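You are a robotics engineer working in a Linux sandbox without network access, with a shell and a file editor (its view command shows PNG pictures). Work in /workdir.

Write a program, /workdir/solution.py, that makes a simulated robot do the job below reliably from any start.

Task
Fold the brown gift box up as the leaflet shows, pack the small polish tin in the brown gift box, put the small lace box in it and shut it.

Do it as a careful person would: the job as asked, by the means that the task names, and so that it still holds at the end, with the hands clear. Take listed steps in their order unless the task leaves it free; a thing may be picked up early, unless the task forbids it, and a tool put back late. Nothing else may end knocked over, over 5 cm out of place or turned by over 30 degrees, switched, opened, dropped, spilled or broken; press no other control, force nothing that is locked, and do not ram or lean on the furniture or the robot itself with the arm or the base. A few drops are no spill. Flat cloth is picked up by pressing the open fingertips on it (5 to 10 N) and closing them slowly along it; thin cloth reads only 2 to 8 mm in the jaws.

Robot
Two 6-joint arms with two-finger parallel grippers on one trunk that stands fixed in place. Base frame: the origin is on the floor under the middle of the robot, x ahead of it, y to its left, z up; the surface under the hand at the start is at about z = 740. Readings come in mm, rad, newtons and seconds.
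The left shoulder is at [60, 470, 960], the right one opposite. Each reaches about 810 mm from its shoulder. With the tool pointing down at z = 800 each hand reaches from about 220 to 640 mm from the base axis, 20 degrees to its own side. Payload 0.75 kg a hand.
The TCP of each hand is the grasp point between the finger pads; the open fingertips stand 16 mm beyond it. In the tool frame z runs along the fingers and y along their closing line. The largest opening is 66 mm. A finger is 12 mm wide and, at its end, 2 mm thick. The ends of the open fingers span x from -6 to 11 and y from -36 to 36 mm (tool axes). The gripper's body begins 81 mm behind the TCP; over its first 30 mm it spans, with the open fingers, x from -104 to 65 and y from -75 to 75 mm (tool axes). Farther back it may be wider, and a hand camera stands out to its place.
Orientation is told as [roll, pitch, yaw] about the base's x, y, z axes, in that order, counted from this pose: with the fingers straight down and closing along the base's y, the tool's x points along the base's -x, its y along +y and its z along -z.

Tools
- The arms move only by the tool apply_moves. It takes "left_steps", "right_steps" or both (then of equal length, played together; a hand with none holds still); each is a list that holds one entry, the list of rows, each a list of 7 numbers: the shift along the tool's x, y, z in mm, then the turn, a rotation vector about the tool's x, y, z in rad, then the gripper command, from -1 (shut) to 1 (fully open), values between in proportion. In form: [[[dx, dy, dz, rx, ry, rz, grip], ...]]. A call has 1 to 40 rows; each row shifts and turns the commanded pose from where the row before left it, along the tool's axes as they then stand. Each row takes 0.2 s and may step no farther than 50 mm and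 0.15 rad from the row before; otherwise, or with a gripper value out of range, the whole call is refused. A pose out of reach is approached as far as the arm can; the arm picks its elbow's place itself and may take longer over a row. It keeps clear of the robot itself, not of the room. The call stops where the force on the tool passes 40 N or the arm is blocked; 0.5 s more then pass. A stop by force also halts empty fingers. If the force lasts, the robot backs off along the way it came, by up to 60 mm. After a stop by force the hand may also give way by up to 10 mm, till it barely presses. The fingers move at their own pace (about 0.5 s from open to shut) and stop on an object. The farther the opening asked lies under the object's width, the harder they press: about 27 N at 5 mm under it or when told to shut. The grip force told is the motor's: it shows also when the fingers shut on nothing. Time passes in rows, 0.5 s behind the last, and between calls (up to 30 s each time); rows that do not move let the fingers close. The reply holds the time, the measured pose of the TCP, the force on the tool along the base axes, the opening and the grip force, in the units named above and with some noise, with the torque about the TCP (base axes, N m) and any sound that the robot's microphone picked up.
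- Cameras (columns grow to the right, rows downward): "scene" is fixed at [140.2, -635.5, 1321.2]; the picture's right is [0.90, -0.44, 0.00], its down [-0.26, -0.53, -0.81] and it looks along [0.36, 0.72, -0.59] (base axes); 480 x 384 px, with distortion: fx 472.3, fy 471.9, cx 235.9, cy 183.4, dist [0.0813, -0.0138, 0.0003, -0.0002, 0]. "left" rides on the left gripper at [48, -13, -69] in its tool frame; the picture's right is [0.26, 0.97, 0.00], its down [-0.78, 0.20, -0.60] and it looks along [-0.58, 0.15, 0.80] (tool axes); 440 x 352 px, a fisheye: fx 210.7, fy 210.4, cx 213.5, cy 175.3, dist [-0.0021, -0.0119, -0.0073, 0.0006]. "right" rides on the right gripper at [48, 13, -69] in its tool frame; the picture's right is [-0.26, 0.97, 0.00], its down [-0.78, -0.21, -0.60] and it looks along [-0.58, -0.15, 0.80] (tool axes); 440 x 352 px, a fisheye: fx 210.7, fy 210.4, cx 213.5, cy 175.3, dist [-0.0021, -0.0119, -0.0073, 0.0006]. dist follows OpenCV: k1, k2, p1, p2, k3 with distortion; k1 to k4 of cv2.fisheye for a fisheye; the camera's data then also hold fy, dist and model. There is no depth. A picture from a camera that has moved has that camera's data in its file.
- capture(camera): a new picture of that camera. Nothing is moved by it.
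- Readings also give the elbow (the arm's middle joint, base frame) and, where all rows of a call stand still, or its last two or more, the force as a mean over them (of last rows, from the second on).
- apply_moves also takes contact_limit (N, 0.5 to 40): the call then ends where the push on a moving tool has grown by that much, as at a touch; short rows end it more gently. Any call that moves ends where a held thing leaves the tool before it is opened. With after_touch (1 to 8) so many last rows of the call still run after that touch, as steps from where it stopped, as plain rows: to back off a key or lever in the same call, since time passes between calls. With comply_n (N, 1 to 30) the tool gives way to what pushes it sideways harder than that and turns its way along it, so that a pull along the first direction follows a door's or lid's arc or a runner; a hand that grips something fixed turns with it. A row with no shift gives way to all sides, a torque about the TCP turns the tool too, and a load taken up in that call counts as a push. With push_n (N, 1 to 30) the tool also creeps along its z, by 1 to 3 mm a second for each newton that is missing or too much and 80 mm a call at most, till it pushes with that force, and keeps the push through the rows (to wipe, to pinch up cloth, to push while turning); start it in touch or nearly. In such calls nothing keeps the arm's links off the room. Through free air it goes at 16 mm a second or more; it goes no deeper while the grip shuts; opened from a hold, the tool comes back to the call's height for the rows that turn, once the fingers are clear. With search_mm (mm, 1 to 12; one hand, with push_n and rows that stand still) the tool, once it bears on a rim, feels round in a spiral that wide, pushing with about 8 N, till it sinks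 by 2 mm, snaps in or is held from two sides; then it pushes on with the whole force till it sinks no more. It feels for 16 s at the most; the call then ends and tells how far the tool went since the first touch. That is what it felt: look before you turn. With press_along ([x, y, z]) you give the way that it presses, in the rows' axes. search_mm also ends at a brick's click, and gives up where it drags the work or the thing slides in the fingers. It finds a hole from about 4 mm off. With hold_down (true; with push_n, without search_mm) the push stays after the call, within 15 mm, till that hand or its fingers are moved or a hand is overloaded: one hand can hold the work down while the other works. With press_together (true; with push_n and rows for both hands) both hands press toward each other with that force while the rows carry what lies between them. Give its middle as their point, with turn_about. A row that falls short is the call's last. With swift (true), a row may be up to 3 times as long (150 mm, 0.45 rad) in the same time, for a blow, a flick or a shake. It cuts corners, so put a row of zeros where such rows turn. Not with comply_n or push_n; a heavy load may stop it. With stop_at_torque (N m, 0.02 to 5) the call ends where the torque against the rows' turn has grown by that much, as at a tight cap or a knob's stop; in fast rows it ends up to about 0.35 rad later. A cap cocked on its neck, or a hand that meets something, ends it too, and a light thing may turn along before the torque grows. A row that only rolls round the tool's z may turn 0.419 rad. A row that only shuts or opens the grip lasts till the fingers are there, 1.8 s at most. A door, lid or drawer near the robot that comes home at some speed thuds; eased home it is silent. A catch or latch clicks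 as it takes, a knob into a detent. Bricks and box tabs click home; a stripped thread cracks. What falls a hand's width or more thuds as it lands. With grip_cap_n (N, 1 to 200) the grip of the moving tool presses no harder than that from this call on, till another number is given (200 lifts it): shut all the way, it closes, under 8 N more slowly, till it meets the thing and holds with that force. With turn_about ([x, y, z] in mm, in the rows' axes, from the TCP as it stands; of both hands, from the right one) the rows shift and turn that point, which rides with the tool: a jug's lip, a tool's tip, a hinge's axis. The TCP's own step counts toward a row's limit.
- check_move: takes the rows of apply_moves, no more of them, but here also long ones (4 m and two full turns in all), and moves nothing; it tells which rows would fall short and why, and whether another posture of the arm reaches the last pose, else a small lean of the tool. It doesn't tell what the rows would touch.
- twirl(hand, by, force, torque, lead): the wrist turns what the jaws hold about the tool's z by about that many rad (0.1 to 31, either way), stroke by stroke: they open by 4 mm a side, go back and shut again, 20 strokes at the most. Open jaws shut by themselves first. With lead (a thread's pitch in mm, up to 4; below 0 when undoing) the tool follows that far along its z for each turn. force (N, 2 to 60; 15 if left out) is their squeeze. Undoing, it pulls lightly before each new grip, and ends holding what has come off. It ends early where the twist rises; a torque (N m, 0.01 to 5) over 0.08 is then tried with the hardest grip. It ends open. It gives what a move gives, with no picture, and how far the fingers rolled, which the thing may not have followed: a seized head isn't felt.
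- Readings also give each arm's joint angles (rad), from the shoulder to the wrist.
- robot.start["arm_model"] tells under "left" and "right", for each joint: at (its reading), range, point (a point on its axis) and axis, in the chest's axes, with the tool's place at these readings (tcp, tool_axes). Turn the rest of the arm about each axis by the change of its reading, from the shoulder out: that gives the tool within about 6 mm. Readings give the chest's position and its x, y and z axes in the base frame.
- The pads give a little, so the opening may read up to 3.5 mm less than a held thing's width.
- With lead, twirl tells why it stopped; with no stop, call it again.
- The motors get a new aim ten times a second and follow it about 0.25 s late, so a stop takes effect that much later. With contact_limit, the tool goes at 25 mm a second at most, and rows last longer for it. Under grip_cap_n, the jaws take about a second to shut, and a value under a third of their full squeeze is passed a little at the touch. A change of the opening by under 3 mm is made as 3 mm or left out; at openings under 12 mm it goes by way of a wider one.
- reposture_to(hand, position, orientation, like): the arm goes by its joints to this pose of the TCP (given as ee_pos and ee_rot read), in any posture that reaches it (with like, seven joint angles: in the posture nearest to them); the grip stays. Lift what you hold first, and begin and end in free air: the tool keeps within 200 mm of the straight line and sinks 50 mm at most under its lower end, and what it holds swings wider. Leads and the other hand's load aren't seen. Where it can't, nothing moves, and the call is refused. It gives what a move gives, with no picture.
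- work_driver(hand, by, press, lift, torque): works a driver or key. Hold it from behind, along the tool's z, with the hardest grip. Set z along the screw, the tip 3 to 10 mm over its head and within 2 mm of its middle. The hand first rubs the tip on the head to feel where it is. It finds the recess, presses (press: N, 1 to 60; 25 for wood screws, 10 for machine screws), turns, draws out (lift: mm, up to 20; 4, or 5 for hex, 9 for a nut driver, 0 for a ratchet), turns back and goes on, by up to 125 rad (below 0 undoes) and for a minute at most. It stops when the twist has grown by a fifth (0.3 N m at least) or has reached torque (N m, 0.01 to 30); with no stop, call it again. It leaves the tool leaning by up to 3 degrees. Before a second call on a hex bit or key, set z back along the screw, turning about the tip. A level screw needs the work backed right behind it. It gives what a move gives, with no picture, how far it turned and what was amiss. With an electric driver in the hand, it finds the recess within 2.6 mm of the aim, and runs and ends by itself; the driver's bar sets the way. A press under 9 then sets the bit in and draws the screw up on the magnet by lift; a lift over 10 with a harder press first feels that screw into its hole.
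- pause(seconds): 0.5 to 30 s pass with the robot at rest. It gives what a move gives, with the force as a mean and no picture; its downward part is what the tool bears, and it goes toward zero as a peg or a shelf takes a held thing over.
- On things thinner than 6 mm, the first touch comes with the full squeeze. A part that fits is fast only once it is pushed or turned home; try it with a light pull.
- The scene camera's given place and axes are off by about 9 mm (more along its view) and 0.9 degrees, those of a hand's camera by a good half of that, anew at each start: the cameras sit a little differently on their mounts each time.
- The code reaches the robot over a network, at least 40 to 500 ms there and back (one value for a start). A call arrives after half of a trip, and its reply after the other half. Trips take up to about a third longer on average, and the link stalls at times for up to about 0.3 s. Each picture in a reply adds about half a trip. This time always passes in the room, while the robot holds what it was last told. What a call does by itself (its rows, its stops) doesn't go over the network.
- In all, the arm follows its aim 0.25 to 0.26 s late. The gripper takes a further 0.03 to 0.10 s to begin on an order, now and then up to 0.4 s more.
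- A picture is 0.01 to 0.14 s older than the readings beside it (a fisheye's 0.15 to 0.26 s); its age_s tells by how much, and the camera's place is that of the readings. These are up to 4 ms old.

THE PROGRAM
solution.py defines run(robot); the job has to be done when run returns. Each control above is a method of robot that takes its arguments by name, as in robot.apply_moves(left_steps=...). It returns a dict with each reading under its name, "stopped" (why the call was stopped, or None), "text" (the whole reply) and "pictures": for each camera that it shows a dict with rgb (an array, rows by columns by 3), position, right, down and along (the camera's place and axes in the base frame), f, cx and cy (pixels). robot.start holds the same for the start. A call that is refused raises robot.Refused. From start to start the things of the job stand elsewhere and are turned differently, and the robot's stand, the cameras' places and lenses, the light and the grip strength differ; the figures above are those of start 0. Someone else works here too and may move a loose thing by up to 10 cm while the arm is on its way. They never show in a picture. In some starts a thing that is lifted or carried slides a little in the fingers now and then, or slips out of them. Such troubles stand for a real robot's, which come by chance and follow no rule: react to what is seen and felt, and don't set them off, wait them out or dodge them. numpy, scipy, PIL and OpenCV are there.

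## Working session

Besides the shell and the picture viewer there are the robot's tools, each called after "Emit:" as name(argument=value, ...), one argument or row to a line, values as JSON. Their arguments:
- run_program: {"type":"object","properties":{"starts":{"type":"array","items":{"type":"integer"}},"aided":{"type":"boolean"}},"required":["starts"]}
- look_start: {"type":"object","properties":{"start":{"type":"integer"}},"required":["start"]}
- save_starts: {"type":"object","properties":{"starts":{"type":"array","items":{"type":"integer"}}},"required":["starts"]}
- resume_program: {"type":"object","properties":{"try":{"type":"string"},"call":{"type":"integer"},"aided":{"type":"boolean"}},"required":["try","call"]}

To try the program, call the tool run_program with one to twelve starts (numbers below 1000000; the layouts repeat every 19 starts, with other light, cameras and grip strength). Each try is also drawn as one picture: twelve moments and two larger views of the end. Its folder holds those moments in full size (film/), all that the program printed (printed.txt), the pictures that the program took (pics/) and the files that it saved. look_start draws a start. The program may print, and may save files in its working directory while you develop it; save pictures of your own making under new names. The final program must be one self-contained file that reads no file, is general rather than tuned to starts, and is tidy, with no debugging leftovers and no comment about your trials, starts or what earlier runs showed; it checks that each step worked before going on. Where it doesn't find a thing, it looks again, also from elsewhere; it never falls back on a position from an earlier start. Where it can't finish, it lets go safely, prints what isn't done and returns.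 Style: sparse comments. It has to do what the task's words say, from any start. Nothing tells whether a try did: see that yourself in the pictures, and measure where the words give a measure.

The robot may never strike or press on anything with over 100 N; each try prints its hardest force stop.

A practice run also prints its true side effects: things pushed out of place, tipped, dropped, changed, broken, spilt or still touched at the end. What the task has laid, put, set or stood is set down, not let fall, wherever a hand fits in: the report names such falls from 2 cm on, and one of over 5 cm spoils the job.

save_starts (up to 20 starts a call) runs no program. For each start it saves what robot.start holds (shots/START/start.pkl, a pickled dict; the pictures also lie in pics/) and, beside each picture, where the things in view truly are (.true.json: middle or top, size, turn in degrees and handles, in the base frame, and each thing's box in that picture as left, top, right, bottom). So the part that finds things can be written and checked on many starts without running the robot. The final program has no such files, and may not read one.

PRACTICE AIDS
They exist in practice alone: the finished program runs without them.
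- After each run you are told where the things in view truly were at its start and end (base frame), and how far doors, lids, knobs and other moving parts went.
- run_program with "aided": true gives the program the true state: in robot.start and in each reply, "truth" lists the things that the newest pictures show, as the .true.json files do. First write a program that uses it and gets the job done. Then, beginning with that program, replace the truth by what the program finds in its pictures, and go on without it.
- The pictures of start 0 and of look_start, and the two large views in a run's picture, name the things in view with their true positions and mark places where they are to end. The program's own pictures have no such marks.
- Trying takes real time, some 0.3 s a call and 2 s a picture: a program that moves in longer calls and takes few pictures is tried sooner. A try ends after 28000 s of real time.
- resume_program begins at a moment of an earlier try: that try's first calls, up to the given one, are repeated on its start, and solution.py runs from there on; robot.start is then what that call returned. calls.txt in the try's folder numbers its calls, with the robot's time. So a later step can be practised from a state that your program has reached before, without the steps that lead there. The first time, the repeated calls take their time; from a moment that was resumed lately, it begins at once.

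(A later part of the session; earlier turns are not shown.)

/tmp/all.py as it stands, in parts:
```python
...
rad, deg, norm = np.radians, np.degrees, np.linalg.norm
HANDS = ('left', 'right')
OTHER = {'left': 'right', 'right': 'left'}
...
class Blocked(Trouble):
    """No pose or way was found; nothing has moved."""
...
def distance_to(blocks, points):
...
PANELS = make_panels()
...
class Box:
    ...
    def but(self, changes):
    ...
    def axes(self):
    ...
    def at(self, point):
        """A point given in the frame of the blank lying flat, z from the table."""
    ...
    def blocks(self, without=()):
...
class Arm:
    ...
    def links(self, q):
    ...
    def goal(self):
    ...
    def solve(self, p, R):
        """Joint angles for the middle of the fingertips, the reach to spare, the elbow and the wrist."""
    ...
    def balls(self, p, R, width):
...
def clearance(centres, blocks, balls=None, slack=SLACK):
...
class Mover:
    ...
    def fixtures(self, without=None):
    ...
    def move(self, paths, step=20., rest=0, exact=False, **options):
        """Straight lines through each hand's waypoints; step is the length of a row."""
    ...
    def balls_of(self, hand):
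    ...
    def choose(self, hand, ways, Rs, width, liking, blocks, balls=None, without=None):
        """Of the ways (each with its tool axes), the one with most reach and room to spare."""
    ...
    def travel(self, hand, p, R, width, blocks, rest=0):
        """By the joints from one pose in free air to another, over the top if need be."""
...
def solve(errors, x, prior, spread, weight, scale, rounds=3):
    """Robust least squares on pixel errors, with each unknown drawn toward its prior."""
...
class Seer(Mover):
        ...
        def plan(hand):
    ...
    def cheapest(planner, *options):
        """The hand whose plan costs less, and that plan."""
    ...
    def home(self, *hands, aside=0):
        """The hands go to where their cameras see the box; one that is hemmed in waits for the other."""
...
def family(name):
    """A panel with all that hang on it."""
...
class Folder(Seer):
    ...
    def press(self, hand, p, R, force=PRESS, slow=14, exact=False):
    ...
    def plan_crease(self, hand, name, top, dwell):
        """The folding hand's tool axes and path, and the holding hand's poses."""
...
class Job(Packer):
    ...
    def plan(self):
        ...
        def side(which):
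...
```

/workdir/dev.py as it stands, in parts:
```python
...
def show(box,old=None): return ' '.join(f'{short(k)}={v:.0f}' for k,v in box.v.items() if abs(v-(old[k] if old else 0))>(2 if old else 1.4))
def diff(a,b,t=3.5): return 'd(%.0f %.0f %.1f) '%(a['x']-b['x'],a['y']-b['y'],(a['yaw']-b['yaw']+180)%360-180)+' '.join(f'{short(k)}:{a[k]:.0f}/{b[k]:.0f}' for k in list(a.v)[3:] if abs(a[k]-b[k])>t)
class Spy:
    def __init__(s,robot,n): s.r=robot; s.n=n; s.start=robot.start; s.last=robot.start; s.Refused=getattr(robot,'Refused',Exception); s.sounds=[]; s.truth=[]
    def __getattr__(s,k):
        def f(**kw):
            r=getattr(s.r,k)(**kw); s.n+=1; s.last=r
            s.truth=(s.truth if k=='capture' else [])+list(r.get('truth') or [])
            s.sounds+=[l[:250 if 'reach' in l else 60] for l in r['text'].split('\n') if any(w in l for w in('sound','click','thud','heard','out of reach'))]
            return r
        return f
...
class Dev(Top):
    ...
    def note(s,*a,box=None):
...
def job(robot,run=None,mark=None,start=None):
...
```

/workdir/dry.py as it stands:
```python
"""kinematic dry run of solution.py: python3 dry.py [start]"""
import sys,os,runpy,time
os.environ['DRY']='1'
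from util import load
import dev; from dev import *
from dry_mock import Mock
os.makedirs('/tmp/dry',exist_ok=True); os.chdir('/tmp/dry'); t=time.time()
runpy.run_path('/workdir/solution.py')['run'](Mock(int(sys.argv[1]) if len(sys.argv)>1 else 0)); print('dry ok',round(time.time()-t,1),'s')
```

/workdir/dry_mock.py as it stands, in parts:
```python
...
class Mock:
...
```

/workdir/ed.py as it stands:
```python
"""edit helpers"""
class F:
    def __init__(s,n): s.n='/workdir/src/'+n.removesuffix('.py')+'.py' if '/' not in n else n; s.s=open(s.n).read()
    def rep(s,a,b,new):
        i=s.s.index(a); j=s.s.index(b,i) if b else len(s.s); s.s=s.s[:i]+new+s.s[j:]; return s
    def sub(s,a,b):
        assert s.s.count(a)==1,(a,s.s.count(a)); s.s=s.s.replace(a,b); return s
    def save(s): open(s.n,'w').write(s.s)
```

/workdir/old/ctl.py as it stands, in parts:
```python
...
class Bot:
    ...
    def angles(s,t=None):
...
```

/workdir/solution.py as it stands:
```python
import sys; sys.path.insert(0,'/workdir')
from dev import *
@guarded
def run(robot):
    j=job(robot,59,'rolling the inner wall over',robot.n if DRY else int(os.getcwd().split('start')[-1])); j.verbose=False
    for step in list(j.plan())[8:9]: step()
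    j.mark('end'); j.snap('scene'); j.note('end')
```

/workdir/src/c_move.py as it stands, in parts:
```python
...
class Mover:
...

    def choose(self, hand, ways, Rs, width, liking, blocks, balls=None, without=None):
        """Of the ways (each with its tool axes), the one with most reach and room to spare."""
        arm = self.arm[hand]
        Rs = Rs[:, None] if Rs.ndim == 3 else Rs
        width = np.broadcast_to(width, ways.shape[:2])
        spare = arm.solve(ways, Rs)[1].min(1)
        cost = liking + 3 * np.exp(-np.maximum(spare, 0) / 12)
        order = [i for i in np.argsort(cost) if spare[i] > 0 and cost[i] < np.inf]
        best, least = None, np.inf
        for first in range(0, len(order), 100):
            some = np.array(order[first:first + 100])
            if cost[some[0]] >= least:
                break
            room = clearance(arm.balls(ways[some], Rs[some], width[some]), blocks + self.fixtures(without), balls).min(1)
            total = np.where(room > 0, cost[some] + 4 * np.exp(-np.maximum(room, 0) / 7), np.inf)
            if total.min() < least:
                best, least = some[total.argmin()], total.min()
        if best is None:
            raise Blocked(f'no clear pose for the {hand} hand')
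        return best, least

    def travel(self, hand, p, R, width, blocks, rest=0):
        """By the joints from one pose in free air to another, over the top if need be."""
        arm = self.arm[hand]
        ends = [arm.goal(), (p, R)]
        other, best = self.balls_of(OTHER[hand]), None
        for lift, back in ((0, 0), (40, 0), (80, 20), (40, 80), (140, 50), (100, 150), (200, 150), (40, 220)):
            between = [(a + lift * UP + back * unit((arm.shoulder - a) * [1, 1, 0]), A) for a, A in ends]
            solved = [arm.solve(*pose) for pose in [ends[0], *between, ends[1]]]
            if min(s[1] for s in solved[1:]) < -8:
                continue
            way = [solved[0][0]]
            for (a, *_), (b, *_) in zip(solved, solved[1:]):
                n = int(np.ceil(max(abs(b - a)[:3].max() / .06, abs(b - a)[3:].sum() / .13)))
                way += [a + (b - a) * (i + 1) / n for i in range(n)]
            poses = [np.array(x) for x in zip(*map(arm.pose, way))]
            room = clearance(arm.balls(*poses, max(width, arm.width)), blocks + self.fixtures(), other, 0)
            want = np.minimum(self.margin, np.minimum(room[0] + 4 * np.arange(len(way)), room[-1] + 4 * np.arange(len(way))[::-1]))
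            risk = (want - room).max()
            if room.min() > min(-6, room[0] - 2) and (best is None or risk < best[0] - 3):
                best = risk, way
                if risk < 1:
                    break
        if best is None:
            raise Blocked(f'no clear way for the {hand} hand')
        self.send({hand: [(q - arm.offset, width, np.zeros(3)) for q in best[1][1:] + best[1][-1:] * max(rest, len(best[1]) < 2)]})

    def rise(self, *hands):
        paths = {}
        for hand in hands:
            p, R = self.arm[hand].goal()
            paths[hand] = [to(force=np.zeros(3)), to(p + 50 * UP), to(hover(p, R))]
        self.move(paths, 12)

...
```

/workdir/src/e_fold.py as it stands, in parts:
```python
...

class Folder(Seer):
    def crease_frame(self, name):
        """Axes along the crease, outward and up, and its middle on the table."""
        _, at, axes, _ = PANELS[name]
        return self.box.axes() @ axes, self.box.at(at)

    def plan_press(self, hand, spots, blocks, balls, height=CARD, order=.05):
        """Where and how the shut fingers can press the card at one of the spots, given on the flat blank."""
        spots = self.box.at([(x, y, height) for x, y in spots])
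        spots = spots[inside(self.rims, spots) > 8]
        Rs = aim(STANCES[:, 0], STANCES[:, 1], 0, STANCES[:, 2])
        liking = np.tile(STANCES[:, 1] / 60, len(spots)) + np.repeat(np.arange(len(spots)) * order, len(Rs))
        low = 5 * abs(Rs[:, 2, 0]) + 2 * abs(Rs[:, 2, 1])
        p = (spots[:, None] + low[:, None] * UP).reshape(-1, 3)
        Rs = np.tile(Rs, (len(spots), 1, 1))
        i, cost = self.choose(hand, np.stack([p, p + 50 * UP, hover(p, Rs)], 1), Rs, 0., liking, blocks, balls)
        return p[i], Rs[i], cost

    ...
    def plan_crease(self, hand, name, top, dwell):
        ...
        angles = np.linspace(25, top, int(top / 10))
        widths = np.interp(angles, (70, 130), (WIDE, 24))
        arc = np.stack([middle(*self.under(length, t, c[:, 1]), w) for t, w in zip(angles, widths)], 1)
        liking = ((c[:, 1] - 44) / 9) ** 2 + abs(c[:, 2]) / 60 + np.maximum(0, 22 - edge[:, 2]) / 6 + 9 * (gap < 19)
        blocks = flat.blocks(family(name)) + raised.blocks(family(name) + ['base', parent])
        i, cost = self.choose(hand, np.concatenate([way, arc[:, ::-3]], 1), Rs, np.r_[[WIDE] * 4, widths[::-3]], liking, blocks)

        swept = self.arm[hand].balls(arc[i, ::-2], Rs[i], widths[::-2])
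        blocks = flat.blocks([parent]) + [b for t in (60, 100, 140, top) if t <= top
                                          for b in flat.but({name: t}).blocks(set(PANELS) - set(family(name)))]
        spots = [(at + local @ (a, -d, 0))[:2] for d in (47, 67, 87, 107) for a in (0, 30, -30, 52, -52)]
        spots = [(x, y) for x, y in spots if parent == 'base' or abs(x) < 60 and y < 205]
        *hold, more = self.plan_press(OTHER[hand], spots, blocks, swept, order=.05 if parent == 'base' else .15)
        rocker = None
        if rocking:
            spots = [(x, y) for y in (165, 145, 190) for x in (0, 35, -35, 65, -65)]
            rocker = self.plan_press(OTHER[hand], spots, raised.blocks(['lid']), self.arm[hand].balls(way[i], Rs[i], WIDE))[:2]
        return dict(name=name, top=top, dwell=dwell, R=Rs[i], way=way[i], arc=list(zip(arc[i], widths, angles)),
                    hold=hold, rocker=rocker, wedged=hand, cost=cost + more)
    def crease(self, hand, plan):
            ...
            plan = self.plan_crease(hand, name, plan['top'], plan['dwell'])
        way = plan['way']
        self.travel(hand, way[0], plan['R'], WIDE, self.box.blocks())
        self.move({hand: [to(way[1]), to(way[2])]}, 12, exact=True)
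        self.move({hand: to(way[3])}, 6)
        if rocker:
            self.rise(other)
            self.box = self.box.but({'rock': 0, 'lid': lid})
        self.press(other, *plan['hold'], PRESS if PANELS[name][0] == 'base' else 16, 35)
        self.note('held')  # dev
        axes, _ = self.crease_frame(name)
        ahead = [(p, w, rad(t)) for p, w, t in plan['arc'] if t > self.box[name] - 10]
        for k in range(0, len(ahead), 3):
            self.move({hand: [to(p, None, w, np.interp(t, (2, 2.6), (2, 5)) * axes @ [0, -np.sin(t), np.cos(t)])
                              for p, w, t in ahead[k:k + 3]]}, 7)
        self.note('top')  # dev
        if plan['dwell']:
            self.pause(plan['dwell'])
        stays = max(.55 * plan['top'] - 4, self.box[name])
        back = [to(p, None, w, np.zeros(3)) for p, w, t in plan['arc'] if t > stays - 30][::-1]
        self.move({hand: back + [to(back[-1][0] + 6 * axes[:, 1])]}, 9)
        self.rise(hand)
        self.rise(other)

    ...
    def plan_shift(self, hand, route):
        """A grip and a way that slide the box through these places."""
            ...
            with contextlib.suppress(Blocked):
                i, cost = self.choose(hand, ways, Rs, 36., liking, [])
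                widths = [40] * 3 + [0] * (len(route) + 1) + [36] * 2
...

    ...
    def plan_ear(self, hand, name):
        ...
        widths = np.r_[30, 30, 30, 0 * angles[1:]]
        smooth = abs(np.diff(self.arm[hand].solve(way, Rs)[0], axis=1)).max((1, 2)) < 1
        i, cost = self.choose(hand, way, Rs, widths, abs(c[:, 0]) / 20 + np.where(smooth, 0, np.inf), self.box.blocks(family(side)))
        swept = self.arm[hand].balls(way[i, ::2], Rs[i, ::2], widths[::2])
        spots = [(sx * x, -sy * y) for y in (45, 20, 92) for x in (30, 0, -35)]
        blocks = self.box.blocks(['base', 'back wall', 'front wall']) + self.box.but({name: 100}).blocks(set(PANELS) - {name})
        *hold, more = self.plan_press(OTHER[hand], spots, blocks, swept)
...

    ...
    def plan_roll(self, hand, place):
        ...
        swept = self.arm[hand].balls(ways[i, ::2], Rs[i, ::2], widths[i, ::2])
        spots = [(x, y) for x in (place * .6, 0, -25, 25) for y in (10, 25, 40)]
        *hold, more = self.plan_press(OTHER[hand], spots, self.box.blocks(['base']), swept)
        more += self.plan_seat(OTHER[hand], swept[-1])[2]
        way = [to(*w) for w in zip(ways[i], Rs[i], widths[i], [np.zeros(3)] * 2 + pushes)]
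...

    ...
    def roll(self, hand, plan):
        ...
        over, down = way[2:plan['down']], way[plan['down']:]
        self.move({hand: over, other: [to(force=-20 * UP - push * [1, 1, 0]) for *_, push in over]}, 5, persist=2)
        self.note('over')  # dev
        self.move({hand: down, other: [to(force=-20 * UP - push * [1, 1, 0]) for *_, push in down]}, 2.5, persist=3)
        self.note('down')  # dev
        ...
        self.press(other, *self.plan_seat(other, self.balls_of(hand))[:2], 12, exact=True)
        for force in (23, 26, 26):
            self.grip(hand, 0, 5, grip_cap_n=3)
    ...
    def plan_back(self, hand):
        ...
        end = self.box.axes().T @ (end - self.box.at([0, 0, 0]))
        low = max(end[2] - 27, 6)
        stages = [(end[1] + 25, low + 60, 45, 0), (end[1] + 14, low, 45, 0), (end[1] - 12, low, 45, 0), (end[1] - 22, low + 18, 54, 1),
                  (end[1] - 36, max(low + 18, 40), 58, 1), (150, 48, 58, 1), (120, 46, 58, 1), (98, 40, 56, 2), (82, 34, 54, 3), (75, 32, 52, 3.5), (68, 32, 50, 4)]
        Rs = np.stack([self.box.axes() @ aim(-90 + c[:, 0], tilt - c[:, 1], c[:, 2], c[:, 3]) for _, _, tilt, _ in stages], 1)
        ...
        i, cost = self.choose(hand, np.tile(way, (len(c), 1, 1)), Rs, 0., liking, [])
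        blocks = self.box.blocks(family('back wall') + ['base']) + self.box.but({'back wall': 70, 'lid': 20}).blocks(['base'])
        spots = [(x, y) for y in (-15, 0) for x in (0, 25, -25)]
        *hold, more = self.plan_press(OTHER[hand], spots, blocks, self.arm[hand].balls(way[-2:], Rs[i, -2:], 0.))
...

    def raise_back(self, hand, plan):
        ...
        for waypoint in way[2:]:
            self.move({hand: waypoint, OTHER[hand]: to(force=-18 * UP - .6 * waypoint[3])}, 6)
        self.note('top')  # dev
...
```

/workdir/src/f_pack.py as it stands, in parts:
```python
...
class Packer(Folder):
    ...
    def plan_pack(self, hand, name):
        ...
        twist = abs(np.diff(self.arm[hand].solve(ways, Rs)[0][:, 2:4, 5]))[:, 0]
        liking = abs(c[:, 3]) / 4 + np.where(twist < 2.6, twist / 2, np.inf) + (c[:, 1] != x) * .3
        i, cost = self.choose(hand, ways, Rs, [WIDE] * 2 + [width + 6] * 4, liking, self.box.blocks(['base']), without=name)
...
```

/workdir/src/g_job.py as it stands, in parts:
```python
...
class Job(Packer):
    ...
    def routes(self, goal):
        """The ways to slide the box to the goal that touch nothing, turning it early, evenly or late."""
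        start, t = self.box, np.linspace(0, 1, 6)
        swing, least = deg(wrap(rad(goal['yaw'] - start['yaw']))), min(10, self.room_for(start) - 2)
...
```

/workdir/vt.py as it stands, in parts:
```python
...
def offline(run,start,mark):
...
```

```bash
cd /workdir && python3 - <<'E'
from ed import F
F('/workdir/dev.py').sub("""            s.truth=(s.truth""","""            s.sounds+=[f'F{h[0]}={norm(r[h+"_ft_force"]):.0f}@{s.n}' for h in HANDS if h+'_ft_force' in r and norm(r[h+'_ft_force'])>FMAX]
            s.truth=(s.truth""").sub("class Spy:","FMAX=31\nclass Spy:").save()
E
cat > t9.py <<'E'
from vt import *
dev.LOG=open('/dev/null','w')
for s in (14,15,17,9,10,12):
    j,_=offline(59,s,'raising the back wall')
    h,p=j.cheapest(j.plan_back); A=j.box.axes()
    hp,hR=p['hold']; arm=j.arm[OTHER[h]]; b=arm.balls(hp,hR,0.)
    print(s,show(j.box)[:22],((hp-j.box.at([0,0,0]))@A).round(),[round(float(clearance(b,j.box.but({'back wall':o,'lid':22}).blocks(set(PANELS)-set(family('back wall')))))) for o in (50,70,80,90)])
    a=j.arm[h]
    for w in p['way'][1::3]:
        q,spare=a.solve(*w[:2])[:2]; P,_,axes,at=a.links(q); J=np.cross(axes,P-at)/1000
        fr=np.array([.33,5.8,1.3,.08,.15,.03]); Jf=np.c_[J,axes]
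        print('   ',q.round(2).tolist(),round(float(spare)),(abs(np.linalg.inv(Jf)[:3])*fr).sum(1).round(), np.linalg.norm(np.linalg.inv(Jf)[:3]*fr,axis=0).round())
E
python3 t9.py
```

```text
14 x=411 y=62 yaw=145 fw= [ -0. -15.   3.] [26, 26, 12, -13]
    [-0.68, 0.56, 2.41, -2.16, 0.76, 2.56] 130 [ 8.  7. 25.] [ 1. 24.  5.  0.  0.  0.]
    [-0.7, 0.58, 2.33, -2.28, 0.9, 2.69] 92 [ 9.  8. 24.] [ 1. 22.  5.  0.  0.  0.]
    [-0.77, 0.69, 1.94, -2.11, 0.69, 2.36] 116 [12. 11. 18.] [ 1. 19.  6.  0.  0.  0.]
    [-0.79, 0.74, 1.76, -1.84, 0.57, 2.02] 81 [13. 13. 16.] [ 1. 19.  6.  0.  0.  0.]
15 x=402 y=70 yaw=144 fw= [  0. -15.   3.] [26, 26, 12, -14]
    [-0.73, 0.55, 2.38, -2.09, 0.7, 1.04] 119 [ 9.  8. 24.] [ 1. 23.  5.  0.  0.  0.]
    [-0.72, 0.58, 2.29, -2.18, 0.86, 1.14] 169 [ 9.  8. 23.] [ 1. 22.  5.  0.  0.  0.]
    [-0.78, 0.7, 1.89, -1.96, 0.68, 0.77] 114 [12. 12. 18.] [ 1. 19.  6.  0.  0.  0.]
    [-0.8, 0.75, 1.71, -1.67, 0.58, 0.42] 83 [14. 14. 16.] [ 1. 19.  6.  0.  0.  0.]
17 x=413 y=63 yaw=144 fw= [  0. -15.   3.] [26, 26, 12, -12]
    [-0.71, 0.57, 2.42, -2.24, 0.76, 1.02] 139 [ 8.  7. 25.] [ 1. 24.  5.  0.  0.  0.]
    [-0.73, 0.59, 2.34, -2.35, 0.9, 1.14] 181 [ 8.  8. 24.] [ 1. 23.  5.  0.  0.  0.]
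    [-0.78, 0.69, 1.95, -2.17, 0.68, 0.82] 114 [12. 11. 18.] [ 1. 19.  6.  0.  0.  0.]
    [-0.8, 0.74, 1.77, -1.89, 0.55, 0.48] 76 [13. 13. 17.] [ 1. 19.  6.  0.  0.  0.]
9 x=413 y=65 yaw=144 fw= [  0. -15.   3.] [26, 26, 12, -13]
    [-0.7, 0.57, 2.41, -2.22, 0.76, 1.01] 138 [ 8.  7. 25.] [ 1. 24.  5.  0.  0.  0.]
    [-0.72, 0.59, 2.33, -2.33, 0.9, 1.14] 181 [ 9.  8. 24.] [ 1. 22.  5.  0.  0.  0.]
    [-0.78, 0.7, 1.94, -2.16, 0.68, 0.81] 113 [12. 11. 18.] [ 1. 19.  6.  0.  0.  0.]
    [-0.8, 0.75, 1.76, -1.88, 0.56, 0.46] 77 [13. 13. 17.] [ 1. 19.  6.  0.  0.  0.]
10 x=411 y=70 yaw=143 fw= [  0. -15.   3.] [26, 26, 12, -14]
    [-0.75, 0.57, 2.41, -2.3, 0.75, 1.03] 136 [ 8.  7. 25.] [ 1. 24.  5.  0.  0.  0.]
    [-0.76, 0.59, 2.33, -2.4, 0.89, 1.15] 166 [ 8.  8. 24.] [ 1. 22.  5.  0.  0.  0.]
    [-0.81, 0.7, 1.94, -2.21, 0.66, 0.83] 108 [11. 12. 18.] [ 1. 19.  6.  0.  0.  0.]
    [-0.82, 0.75, 1.76, -1.92, 0.53, 0.48] 70 [13. 14. 17.] [ 1. 19.  6.  0.  0.  0.]
12 x=415 y=63 yaw=146 fw= [  0. -15.   3.] [26, 26, 12, -12]
    [-0.75, 0.53, 2.45, -2.43, 0.69, 1.16] 118 [ 8.  7. 26.] [ 1. 24.  5.  0.  0.  0.]
    [-0.77, 0.56, 2.37, -2.53, 0.86, 1.26] 130 [ 8.  8. 24.] [ 1. 23.  5.  0.  1.  0.]
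    [-0.82, 0.66, 1.98, -2.37, 0.59, 0.98] 88 [11. 12. 18.] [ 1. 19.  6.  0.  0.  0.]
    [-0.84, 0.71, 1.8, -2.06, 0.43, 0.62] 40 [13. 14. 17.] [ 1. 19.  6.  1.  0.  0.]
```

```bash
cd /workdir && cat > t9.py <<'E'
from vt import *
dev.LOG=open('/dev/null','w')
for s in (14,15,17,9):
    j,_=offline(59,s,'raising the back wall')
    h,p=j.cheapest(j.plan_back); A=j.box.axes(); a=j.arm[h]
    hb=j.arm[OTHER[h]].balls(*p['hold'][:2],0.)
    for w in p['way'][1:4]+p['way'][-3:]:
        b=a.balls(w[0],w[1],0.); z=b[:,2]-RADII-TABLE; d=distance_to([PLATFORM],b)-RADII
        print(s,((w[0]-j.box.at([0,0,0]))@A).round(),'x axis z %.2f'%w[1][2,0],'low',z.argmin(),z.min().round(),z[18:].min().round(),'plat',d.min().round(),'other',clearance(b,[],hb).round(), 'side/ears',(distance_to(j.box.blocks(family('back wall')+['base']),b)-RADII).min().round())
E
python3 t9.py; sed -n '349,352p' runs/059_start14/calls.txt;  sed -n '340,355p' runs/059_start17/calls.txt
```

```text
14 [  0. 248.   6.] x axis z -0.71 low 9 5.0 14.0 plat 13.0 other 14.0 side/ears 184.0
14 [  0. 222.   6.] x axis z -0.71 low 9 5.0 14.0 plat 28.0 other 14.0 side/ears 159.0
14 [  0. 212.  24.] x axis z -0.81 low 24 18.0 18.0 plat 27.0 other 18.0 side/ears 150.0
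14 [ 0. 82. 34.] x axis z -0.81 low 24 28.0 28.0 plat 100.0 other 28.0 side/ears 27.0
14 [-0. 75. 32.] x axis z -0.79 low 24 29.0 29.0 plat 106.0 other 29.0 side/ears 21.0
14 [ 0. 68. 32.] x axis z -0.77 low 11 31.0 32.0 plat 111.0 other 32.0 side/ears 14.0
15 [  0. 247.   6.] x axis z 0.19 low 9 5.0 13.0 plat 13.0 other 13.0 side/ears 180.0
15 [  0. 221.   6.] x axis z 0.19 low 9 5.0 13.0 plat 28.0 other 13.0 side/ears 154.0
15 [ -0. 211.  24.] x axis z 0.16 low 18 14.0 14.0 plat 31.0 other 14.0 side/ears 146.0
15 [ 0. 82. 34.] x axis z 0.16 low 18 24.0 24.0 plat 107.0 other 24.0 side/ears 23.0
15 [-0. 75. 32.] x axis z 0.17 low 18 26.0 26.0 plat 111.0 other 26.0 side/ears 16.0
15 [-0. 68. 32.] x axis z 0.18 low 18 30.0 30.0 plat 116.0 other 30.0 side/ears 11.0
17 [  0. 248.   6.] x axis z 0.29 low 9 4.0 9.0 plat 16.0 other 9.0 side/ears 184.0
17 [  0. 222.   6.] x axis z 0.29 low 9 4.0 9.0 plat 31.0 other 9.0 side/ears 159.0
17 [  0. 212.  24.] x axis z 0.24 low 18 11.0 11.0 plat 32.0 other 11.0 side/ears 150.0
17 [ 0. 82. 34.] x axis z 0.24 low 18 21.0 21.0 plat 109.0 other 21.0 side/ears 27.0
17 [-0. 75. 32.] x axis z 0.25 low 18 23.0 23.0 plat 114.0 other 23.0 side/ears 21.0
17 [ 0. 68. 32.] x axis z 0.26 low 18 26.0 26.0 plat 119.0 other 26.0 side/ears 14.0
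9 [ -0. 248.   6.] x axis z 0.29 low 9 4.0 9.0 plat 17.0 other 9.0 side/ears 183.0
9 [  0. 222.   6.] x axis z 0.29 low 9 4.0 9.0 plat 32.0 other 9.0 side/ears 157.0
9 [ -0. 212.  24.] x axis z 0.24 low 18 11.0 11.0 plat 33.0 other 11.0 side/ears 148.0
9 [-0. 82. 34.] x axis z 0.24 low 18 21.0 21.0 plat 109.0 other 21.0 side/ears 26.0
9 [ 0. 75. 32.] x axis z 0.25 low 18 23.0 23.0 plat 115.0 other 23.0 side/ears 19.0
9 [-0. 68. 32.] x axis z 0.26 low 18 26.0 26.0 plat 120.0 other 26.0 side/ears 13.0
349 1045.3 s apply_moves
350 1046.4 s apply_moves
351 1050.5 s apply_moves
352 1054.5 s apply_moves
340 1130.3 s apply_moves
341 1133.8 s apply_moves
342 1138.2 s apply_moves
343 1143.2 s apply_moves
344 1143.4 s capture
345 1143.7 s capture
346 1151.5 s apply_moves
347 1153.6 s apply_moves
348 1156.1 s apply_moves
349 1161.9 s apply_moves
350 1164.0 s apply_moves
351 1165.0 s apply_moves
352 1165.9 s apply_moves
353 1167.4 s apply_moves
354 1172.8 s apply_moves
355 1176.9 s apply_moves
```

```bash
cd /workdir && for s in 4 6 7 9 10 12 14 15 17 18; do echo "-- $s"; grep -B2 TROUBLE runs/059_start$s/log.txt | grep -v -e "^--" -e level -e pinched -e 'double wall' | cut -c1-170; done | head -70; grep -A16 '== folding the left side' runs/059_start10/log.txt | cut -c1-200
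```

```text
-- 4
== folding the left side call 55 t=0 cpu=37
55 shift right [425. -35. 141.] 5.6 Re[ 3  2 -1] | 
58 TROUBLE out of the right arm's reach | x=414 lid=26 lf=19
== folding the right side call 93 t=0 cpu=45
93 shift right [425. -35. 141.] 5.5 | 
96 TROUBLE out of the right arm's reach Re[2 3 0] | y=17 lid=26 lf=20 rs=-1
-- 6
-- 7
== folding the left side call 74 t=0 cpu=45
74 shift right [425. -35. 141.] 5.6 | 
77 TROUBLE out of the right arm's reach | x=432 y=39 lid=26 lf=20
87 fit 2 () 0.89 1503 624.0 | #25 d(3 -2 -0.2)  | lid=19 lf=12
87 shift right [425.  -5. 141.] 5.0 | 
90 TROUBLE out of the right arm's reach | y=37 lid=27 lf=18
100 fit 2 () 0.92 1602 688.0 | #27 d(3 -2 -0.1)  | x=430 y=44 lid=19 lf=13
100 shift right [445. -35. 141.] 2.9 | 
103 TROUBLE out of the right arm's reach | x=432 z=3 bw=1 lid=24
113 fit 2 () 0.92 1505 639.0 | #29 d(3 -2 -0.2)  | x=430 y=50 z=1 lid=19
113 shift right [445.  -5. 141.] 2.7 | 
116 TROUBLE out of the right arm's reach | z=5 lid=24
-- 9
-- 10
270 fit 2 () 0.78 2874 778.0 | #45 d(-3 0 0.5) wt:96/89 iw:84/90 lfe:96/90 | y=92 rock=-0 lid=15 rlw=90 lfe=90
270 folding the right lid wing left 2.5 | 
270 TROUBLE no clear way for the left hand | 
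280 fit 2 () 0.80 2801 778.0 | #47 d(-3 0 0.5) wt:96/89 iw:84/90 lfe:96/90 | 
280 folding the right lid wing left 2.5 | 
280 TROUBLE no clear way for the left hand | 
-- 12
-- 14
== raising the back wall call 333 t=1005 cpu=100
333 raising the back wall right 1.9 Le[ 4  1 -1] Re[1 4 0] | 
350 TROUBLE stopped in row 2 (right hand): the force on the tool passed its limit at 40 N (the readings are from after the | x=411 y=63 bw=89 rbe=96 lfe=90 lbe=94
-- 15
331 seated Re[ 3  4 -5] | wt=94 iw=85 rlw=0 heard: click, click
332 TROUBLE the arm fell short | rlw=-3 right hand out of reach, approached as far as the arm can: row 10 (row 10: the arm would meet the other arm; short by 9.0 mm and 0
== raising the back wall call 440 t=0 cpu=165
440 raising the back wall right 2.5 | 
455 TROUBLE stopped in row 2 (right hand): the force on the tool passed its limit at 40 N (the readings are from after the | x=400 y=76 bw=91 rbe=108 lbe=108
465 spot tin [383.3 284.4 740. ] 0.83 Re[ 0  2 -8] | #87 true [379. 289. 749.] yaw -85.0
468 gripped 0.0 Le[ 3  1 -2] Re[ 0  2 -9] | 
468 TROUBLE the tin is not in the jaws Le[ 3  1 -2] Re[ 0  2 -9] | 
-- 17
== raising the back wall call 345 t=0 cpu=95
345 raising the back wall right 2.3 Re[-3  1 -5] | 
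353 TROUBLE stopped in row 4 (right hand): the force on the tool passed its limit at 46 N (the readings are from after the | lfe=90
-- 18
== folding the left side call 55 t=0 cpu=37
55 shift right [435. -20. 135.] 3.4 | 
65 fit 2 () 0.92 1557 692.0 | #20 d(-3 0 0.4) lf:11/16 | x=438 y=-19 yaw=135 lf=16
65 folding the left side right 1.9 Re[ 0  2 -3] | 
69 fit 1 () 0.90 515 226.0 | #21 d(-3 -0 0.4) lf:11/16 | rock=10 lid=12
78 held Le[ 6  0 -2] | x=434 y=-15 rock=0 lid=16 lf=11 ls=26
84 top Le[ 7  0 -2] Re[-5 -1  8] | ls=143 lfe=-18 lbe=-18
92 fit 2 () 0.88 1962 719.0 | #23 d(-4 0 0.5) lf:11/16 | lf=16 ls=88 lfe=-16 lbe=-14
== folding the right side call 92 t=0 cpu=44
92 folding the right side left 1.7 | 
96 fit 1 () 0.90 1180 469.0 | #24 d(-4 1 0.6) lf:11/16 | rock=10 lid=12 lfe=-14
104 held | x=435 y=-18 rock=0 lid=15 lf=11 rs=24 rlw=-2
110 top Le[-1  2  8] Re[-2  2 -2] | y=-20 rs=148 rfe=-29 rbe=-29
118 fit 2 () 0.80 2380 701.0 | #26 d(-4 1 0.6) lf:11/16 | lf=16 rs=95 rfe=-41 rbe=-41 rlw=0
== folding the right front ear call 118 t=0 cpu=52
118 folding the right front ear left 1.1 | 
125 top Le[ 1  5 -3] Re[ 1  3 -2] | rs=86 rfe=156 rlw=-2
```

```bash
cd /workdir && sed -n '/== folding the right lid wing/,/== folding the lid flap/p' runs/059_start10/log.txt | cut -c1-150; cat > t9.py <<'E'
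from t2 import *
dev.LOG=sys.stdout
r=Mock(10); j=job(r,59,'folding the right lid wing',10); r.job=j
j.box=j.box.but({'x':400,'y':92,'yaw':195}); j.home(*HANDS)
h,p=j.cheapest(lambda h:j.plan_crease(h,'right lid wing',160,14)); a=j.arm[h]
print(h,p['cost'],a.wanted.round(2).tolist(),a.solve(p['way'][0],p['R'])[0].round(2).tolist(),p['way'][0])
b=a.balls(p['way'][0],p['R'],WIDE); print(clearance(b,j.box.blocks()+j.fixtures(),None,0),clearance(b,[],j.balls_of(OTHER[h]),0),j.arm[OTHER[h]].goal()[0])
E
python3 t9.py
```

```text
== folding the right lid wing call 239 t=0 cpu=75
239 shift left [400.  90. 195.] 0.0 | 
248 fit 2 () 0.82 2676 800.0 | #43 d(-4 0 0.5) wt:96/89 iw:84/90 rlw:-4/0 lfe:95/90 | x=403 y=89 rfe=93
248 folding the right lid wing right 2.5 | 
256 held Le[ 3 -2 -1] | y=92 rock=10 lid=12 rlw=23 lfe=95
262 top Le[-2 -6 -2] | x=393 y=95 yaw=200 rlw=143
270 fit 2 () 0.78 2874 778.0 | #45 d(-3 0 0.5) wt:96/89 iw:84/90 lfe:96/90 | y=92 rock=-0 lid=15 rlw=90 lfe=90
270 folding the right lid wing left 2.5 | 
270 TROUBLE no clear way for the left hand | 
280 fit 2 () 0.80 2801 778.0 | #47 d(-3 0 0.5) wt:96/89 iw:84/90 lfe:96/90 | 
280 folding the right lid wing left 2.5 | 
280 TROUBLE no clear way for the left hand | 
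290 fit 2 () 0.80 2878 767.0 | #49 d(-3 1 0.5) wt:96/89 iw:84/90 lfe:96/90 | 
== folding the lid flap call 290 t=0 cpu=87
right 2.519441276972062 [-0.96, 0.13, 1.73, -0.07, 0.9, -0.02] [-1.26, 0.28, 2.11, 1.09, 0.79, -0.31] [ 311.9 -135.6  853.7]
29.967975917824923 90.6983824486449 [297.3 192.3 960. ]
```

```bash
cd /workdir && cat > t9.py <<'E'
from t2 import *
dev.LOG=sys.stdout
r=Mock(10); j=job(r,59,'folding the right lid wing',10); r.job=j
j.box=j.box.but({'x':390,'y':93,'yaw':200.5,'right lid wing':88.5}); j.home(*HANDS)
for h in HANDS:
  try: p=j.plan_crease(h,'right lid wing',160,14)
  except Blocked: print(h,'blocked'); continue
  a=j.arm[h]
  print(h,p['cost'],a.wanted.round(2).tolist(),a.solve(p['way'][0],p['R'])[0].round(2).tolist(),p['way'][0])
  b=a.balls(p['way'][0],p['R'],WIDE); print(clearance(b,j.box.blocks()+j.fixtures(),None,0),clearance(b,[],j.balls_of(OTHER[h]),0),j.arm[OTHER[h]].goal()[0])
E
python3 t9.py
```

```text
left 2.6071326259369654 [0.89, -0.2, 2.12, -0.03, 0.81, 0.02] [1.32, 0.81, 1.06, -0.87, 1.02, 0.33] [349.  -91.7 884.8]
70.95284239507232 -34.489922523498535 [309.2 -78.5 960. ]
right 2.7286838284243378 [-0.97, 0.13, 1.74, -0.07, 0.89, -0.02] [-1.17, 0.28, 1.96, 1.02, 0.75, -0.02] [ 351.3 -105.1  886.6]
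79.40861867045368 123.62302623088578 [291.1 195.  960. ]
```

```bash
cd /workdir && python3 - <<'E'
from ed import F
f=F('e_fold')
f.sub("""        *hold, more = self.plan_press(OTHER[hand], spots, self.box.blocks(['base']), swept)
        more += self.plan_seat""","""        blocks = self.box.blocks(['base']) + [b for over in (10, 35, 60, 90) for b in self.swung(
            'front wall', {'front wall': 92, 'wall top': over * .8, 'inner wall': over * .2})]
        *hold, more = self.plan_press(OTHER[hand], spots, blocks, swept)
        more += self.plan_seat""")
f.sub("for y in (10, 25, 40)]","for y in (25, 40, 10)]")
f.sub("""        blocks = flat.blocks([parent]) + [b for t in (60, 100, 140, top) if t <= top
                                          for b in flat.but({name: t}).blocks(set(PANELS) - set(family(name)))]
""","""        blocks = flat.blocks([parent]) + [b for t in (60, 100, 140, top) if t <= top for b in self.swung(name, {**flat.v, name: t})]
""")
f.sub("""    def plan_press(self""","""    def swung(self, name, angles):
        \"\"\"A panel and all that hang on it, as blocks, at other angles.\"\"\"
        return self.box.but(angles).blocks(set(PANELS) - set(family(name)))

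    def plan_press(self""")
f.sub("self.box.but({name: 100}).blocks(set(PANELS) - {name})","self.swung(name, {name: 100})")
f.sub("""        smooth = abs(np.diff(self.arm[hand].solve(way, Rs)[0], axis=1)).max((1, 2)) < 1
        i, cost = self.choose(hand, way, Rs, widths, abs(c[:, 0]) / 20 + np.where(smooth, 0, np.inf), self.box.blocks(family(side)))
""","""        i, cost = self.choose(hand, way, Rs, widths, abs(c[:, 0]) / 20, self.box.blocks(family(side)), jump=1)
""")
f.sub("self.choose(hand, ways, Rs, 36., liking, [])","self.choose(hand, ways, Rs, 36., liking, [], jump=.6)")
f.sub("""        self.press(other, *plan['hold'], PRESS if PANELS[name][0] == 'base' else 16, 35)
""","""        hold = PRESS if PANELS[name][0] == 'base' else 16
        self.press(other, *plan['hold'], hold, 35)
""")
f.rep("        ahead = [(p, w, rad(t))","        self.note('top')","""        ahead = [to(p, None, w, np.interp(t, (115, 150), (2, 5)) * axes @ [0, -np.sin(rad(t)), np.cos(rad(t))])
                 for p, w, t in plan['arc'] if t > self.box[name] - 10]
        for k in range(0, len(ahead), 3):
            self.move({hand: ahead[k:k + 3], other: against(ahead[k:k + 3], hold, .6)}, 7)
""")
f.sub("self.move({hand: back + [to(back[-1][0] + 6 * axes[:, 1])]}, 9)","self.move({hand: back + [to(back[-1][0] + 6 * axes[:, 1])], other: to(force=-hold * UP)}, 9)")
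f.sub("other: [to(force=-20 * UP - push * [1, 1, 0]) for *_, push in over]}","other: against(over, 20)}")
f.sub("other: [to(force=-20 * UP - push * [1, 1, 0]) for *_, push in down]}","other: against(down, 20)}")
f.sub("OTHER[hand]: to(force=-18 * UP - .6 * waypoint[3])}","OTHER[hand]: against([waypoint], 18, .6)}")
f.sub("""class Folder(""","""def against(way, force, share=1.):
    \"\"\"Waypoints for the hand that holds the box down: it leans against the other's pushes.\"\"\"
    return [to(force=-force * UP - share * push * [1, 1, 0]) for *_, push in way]


class Folder(""")
f.sub("for force in (23, 26, 26):","for force in (18, 21, 21):")
f.sub("low = max(end[2] - 27, 6)","low = max(end[2] - 25, 9)")
f.sub("(end[1] - 12, low, 45, 0), (end[1] - 22, low + 18, 54, 1),","(end[1] - 8, low, 45, 0), (end[1] - 20, low + 16, 54, 1),")
f.sub("(120, 46, 58, 1), (98, 40, 56, 2), (82, 34, 54, 3), (75, 32, 52, 3.5), (68, 32, 50, 4)]","(120, 46, 58, 1), (98, 40, 56, 2), (84, 33, 54, 3),\n                  (77, 33, 52, 3.5), (72, 34, 50, 3.5)]")
f.sub("for y in (-15, 0) for x in (0, 25, -25)]","for y in (-22, -10) for x in (0, 25, -25)]")
f.sub("self.box.but({'back wall': 70, 'lid': 20}).blocks(['base'])","self.box.but({'back wall': 78, 'lid': 20}).blocks(['base'])")
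f.save()
f=F('c_move')
f.sub("blocks, balls=None, without=None):","blocks, balls=None, without=None, jump=2.7):")
f.sub("""        spare = arm.solve(ways, Rs)[1].min(1)
        cost = liking + 3 * np.exp(-np.maximum(spare, 0) / 12)
""","""        q, spare = arm.solve(ways, Rs)[:2]
        spare = np.where((abs(np.diff(q, axis=1)) < jump).all((1, 2)), spare.min(1), -1)
        cost = liking + 3 * np.exp(-np.maximum(spare, 0) / 12)
""")
f.sub("""        if best is None:
            raise Blocked(f'no clear way for the {hand} hand')
""","""        if best is None:
            if not (ask and self.make_room(OTHER[hand], blocks)):
                raise Blocked(f'no clear way for the {hand} hand')
            return self.travel(hand, p, R, width, blocks, rest, False)
""")
f.sub("width, blocks, rest=0):","width, blocks, rest=0, ask=True):")
f.sub("""    def rise(self""","""    def make_room(self, hand, blocks):
        \"\"\"A hand that is idle high above the table goes over to its own side.\"\"\"
        arm = self.arm[hand]
        if arm.goal()[0][2] > TABLE + 190:
            self.travel(hand, arm.shoulder * [1, .8, 1] + [290, 0, 60], aim(0, 10), arm.width, blocks, ask=False)
            return True

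    def rise(self""")
f.save()
F('g_job').sub("start, t = self.box, np.linspace(0, 1, 6)","start, t = self.box, np.linspace(0, 1, 9)").save()
F('f_pack').sub("liking = abs(c[:, 3]) / 4 + np.where(twist < 2.6, twist / 2, np.inf) + (c[:, 1] != x) * .3","liking = abs(c[:, 3]) / 4 + twist / 2 + (c[:, 1] != x) * .3").save()
E
python3 mk.py; for s in 4 7 1 11 13 5; do python3 dry.py $s | grep -e shift -e TIGHT -e TROUBLE -e 'dry ok' -e Error -e Trouble -e Blocked -e 'back wall [lr]' -e 'over [lr]'| cut -c1-60 | tr '\n' ';' | sed 's/|[^;]*//g'; echo; done
```

```text
16 shift right [445.  -5. 141.] 5.3 ;94 shift left [410.  20. 197.] 0.1 ;146 rolling the inner wall over left 3.0 ;168 shift left [400.  90. 195.] 0.0 ;209 shift left [415.  60. 145.] 0.0 ;234 raising the back wall right 2.6 ;dry ok 18.0 s;
16 shift right [445.  -5. 141.] 5.3 ;94 shift left [420.  20. 197.] 0.1 ;146 rolling the inner wall over left 3.0 ;168 shift left [400.  90. 195.] 0.0 ;209 shift left [415.  60. 145.] 0.0 ;234 raising the back wall right 2.6 ;dry ok 17.9 s;
16 shift right [435. -20. 135.] 3.7 ;95 shift left [420.  20. 197.] 0.1 ;147 rolling the inner wall over left 3.0 ;169 shift left [400.  90. 195.] 0.0 ;210 shift left [415.  60. 145.] 0.0 ;235 raising the back wall right 2.6 ;dry ok 16.7 s;
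16 shift right [435. -20. 135.] 2.3 ;94 shift left [420.  20. 197.] 0.1 ;146 rolling the inner wall over left 3.0 ;168 shift left [400.  90. 195.] 0.0 ;209 shift left [415.  60. 145.] 0.0 ;234 raising the back wall right 2.6 ;dry ok 16.2 s;
16 shift right [435. -20. 135.] 2.3 ;94 shift left [420.  20. 197.] 0.1 ;146 rolling the inner wall over left 3.0 ;168 shift left [400.  90. 195.] 0.0 ;209 shift left [415.  60. 145.] 0.0 ;234 raising the back wall right 2.6 ;dry ok 16.7 s;
16 shift right [435. -20. 135.] 2.3 ;94 shift left [420.  20. 197.] 0.1 ;146 rolling the inner wall over left 3.0 ;168 shift left [400.  90. 195.] 0.0 ;209 shift left [415.  60. 145.] 0.0 ;234 raising the back wall right 2.6 ;dry ok 17.1 s;
```

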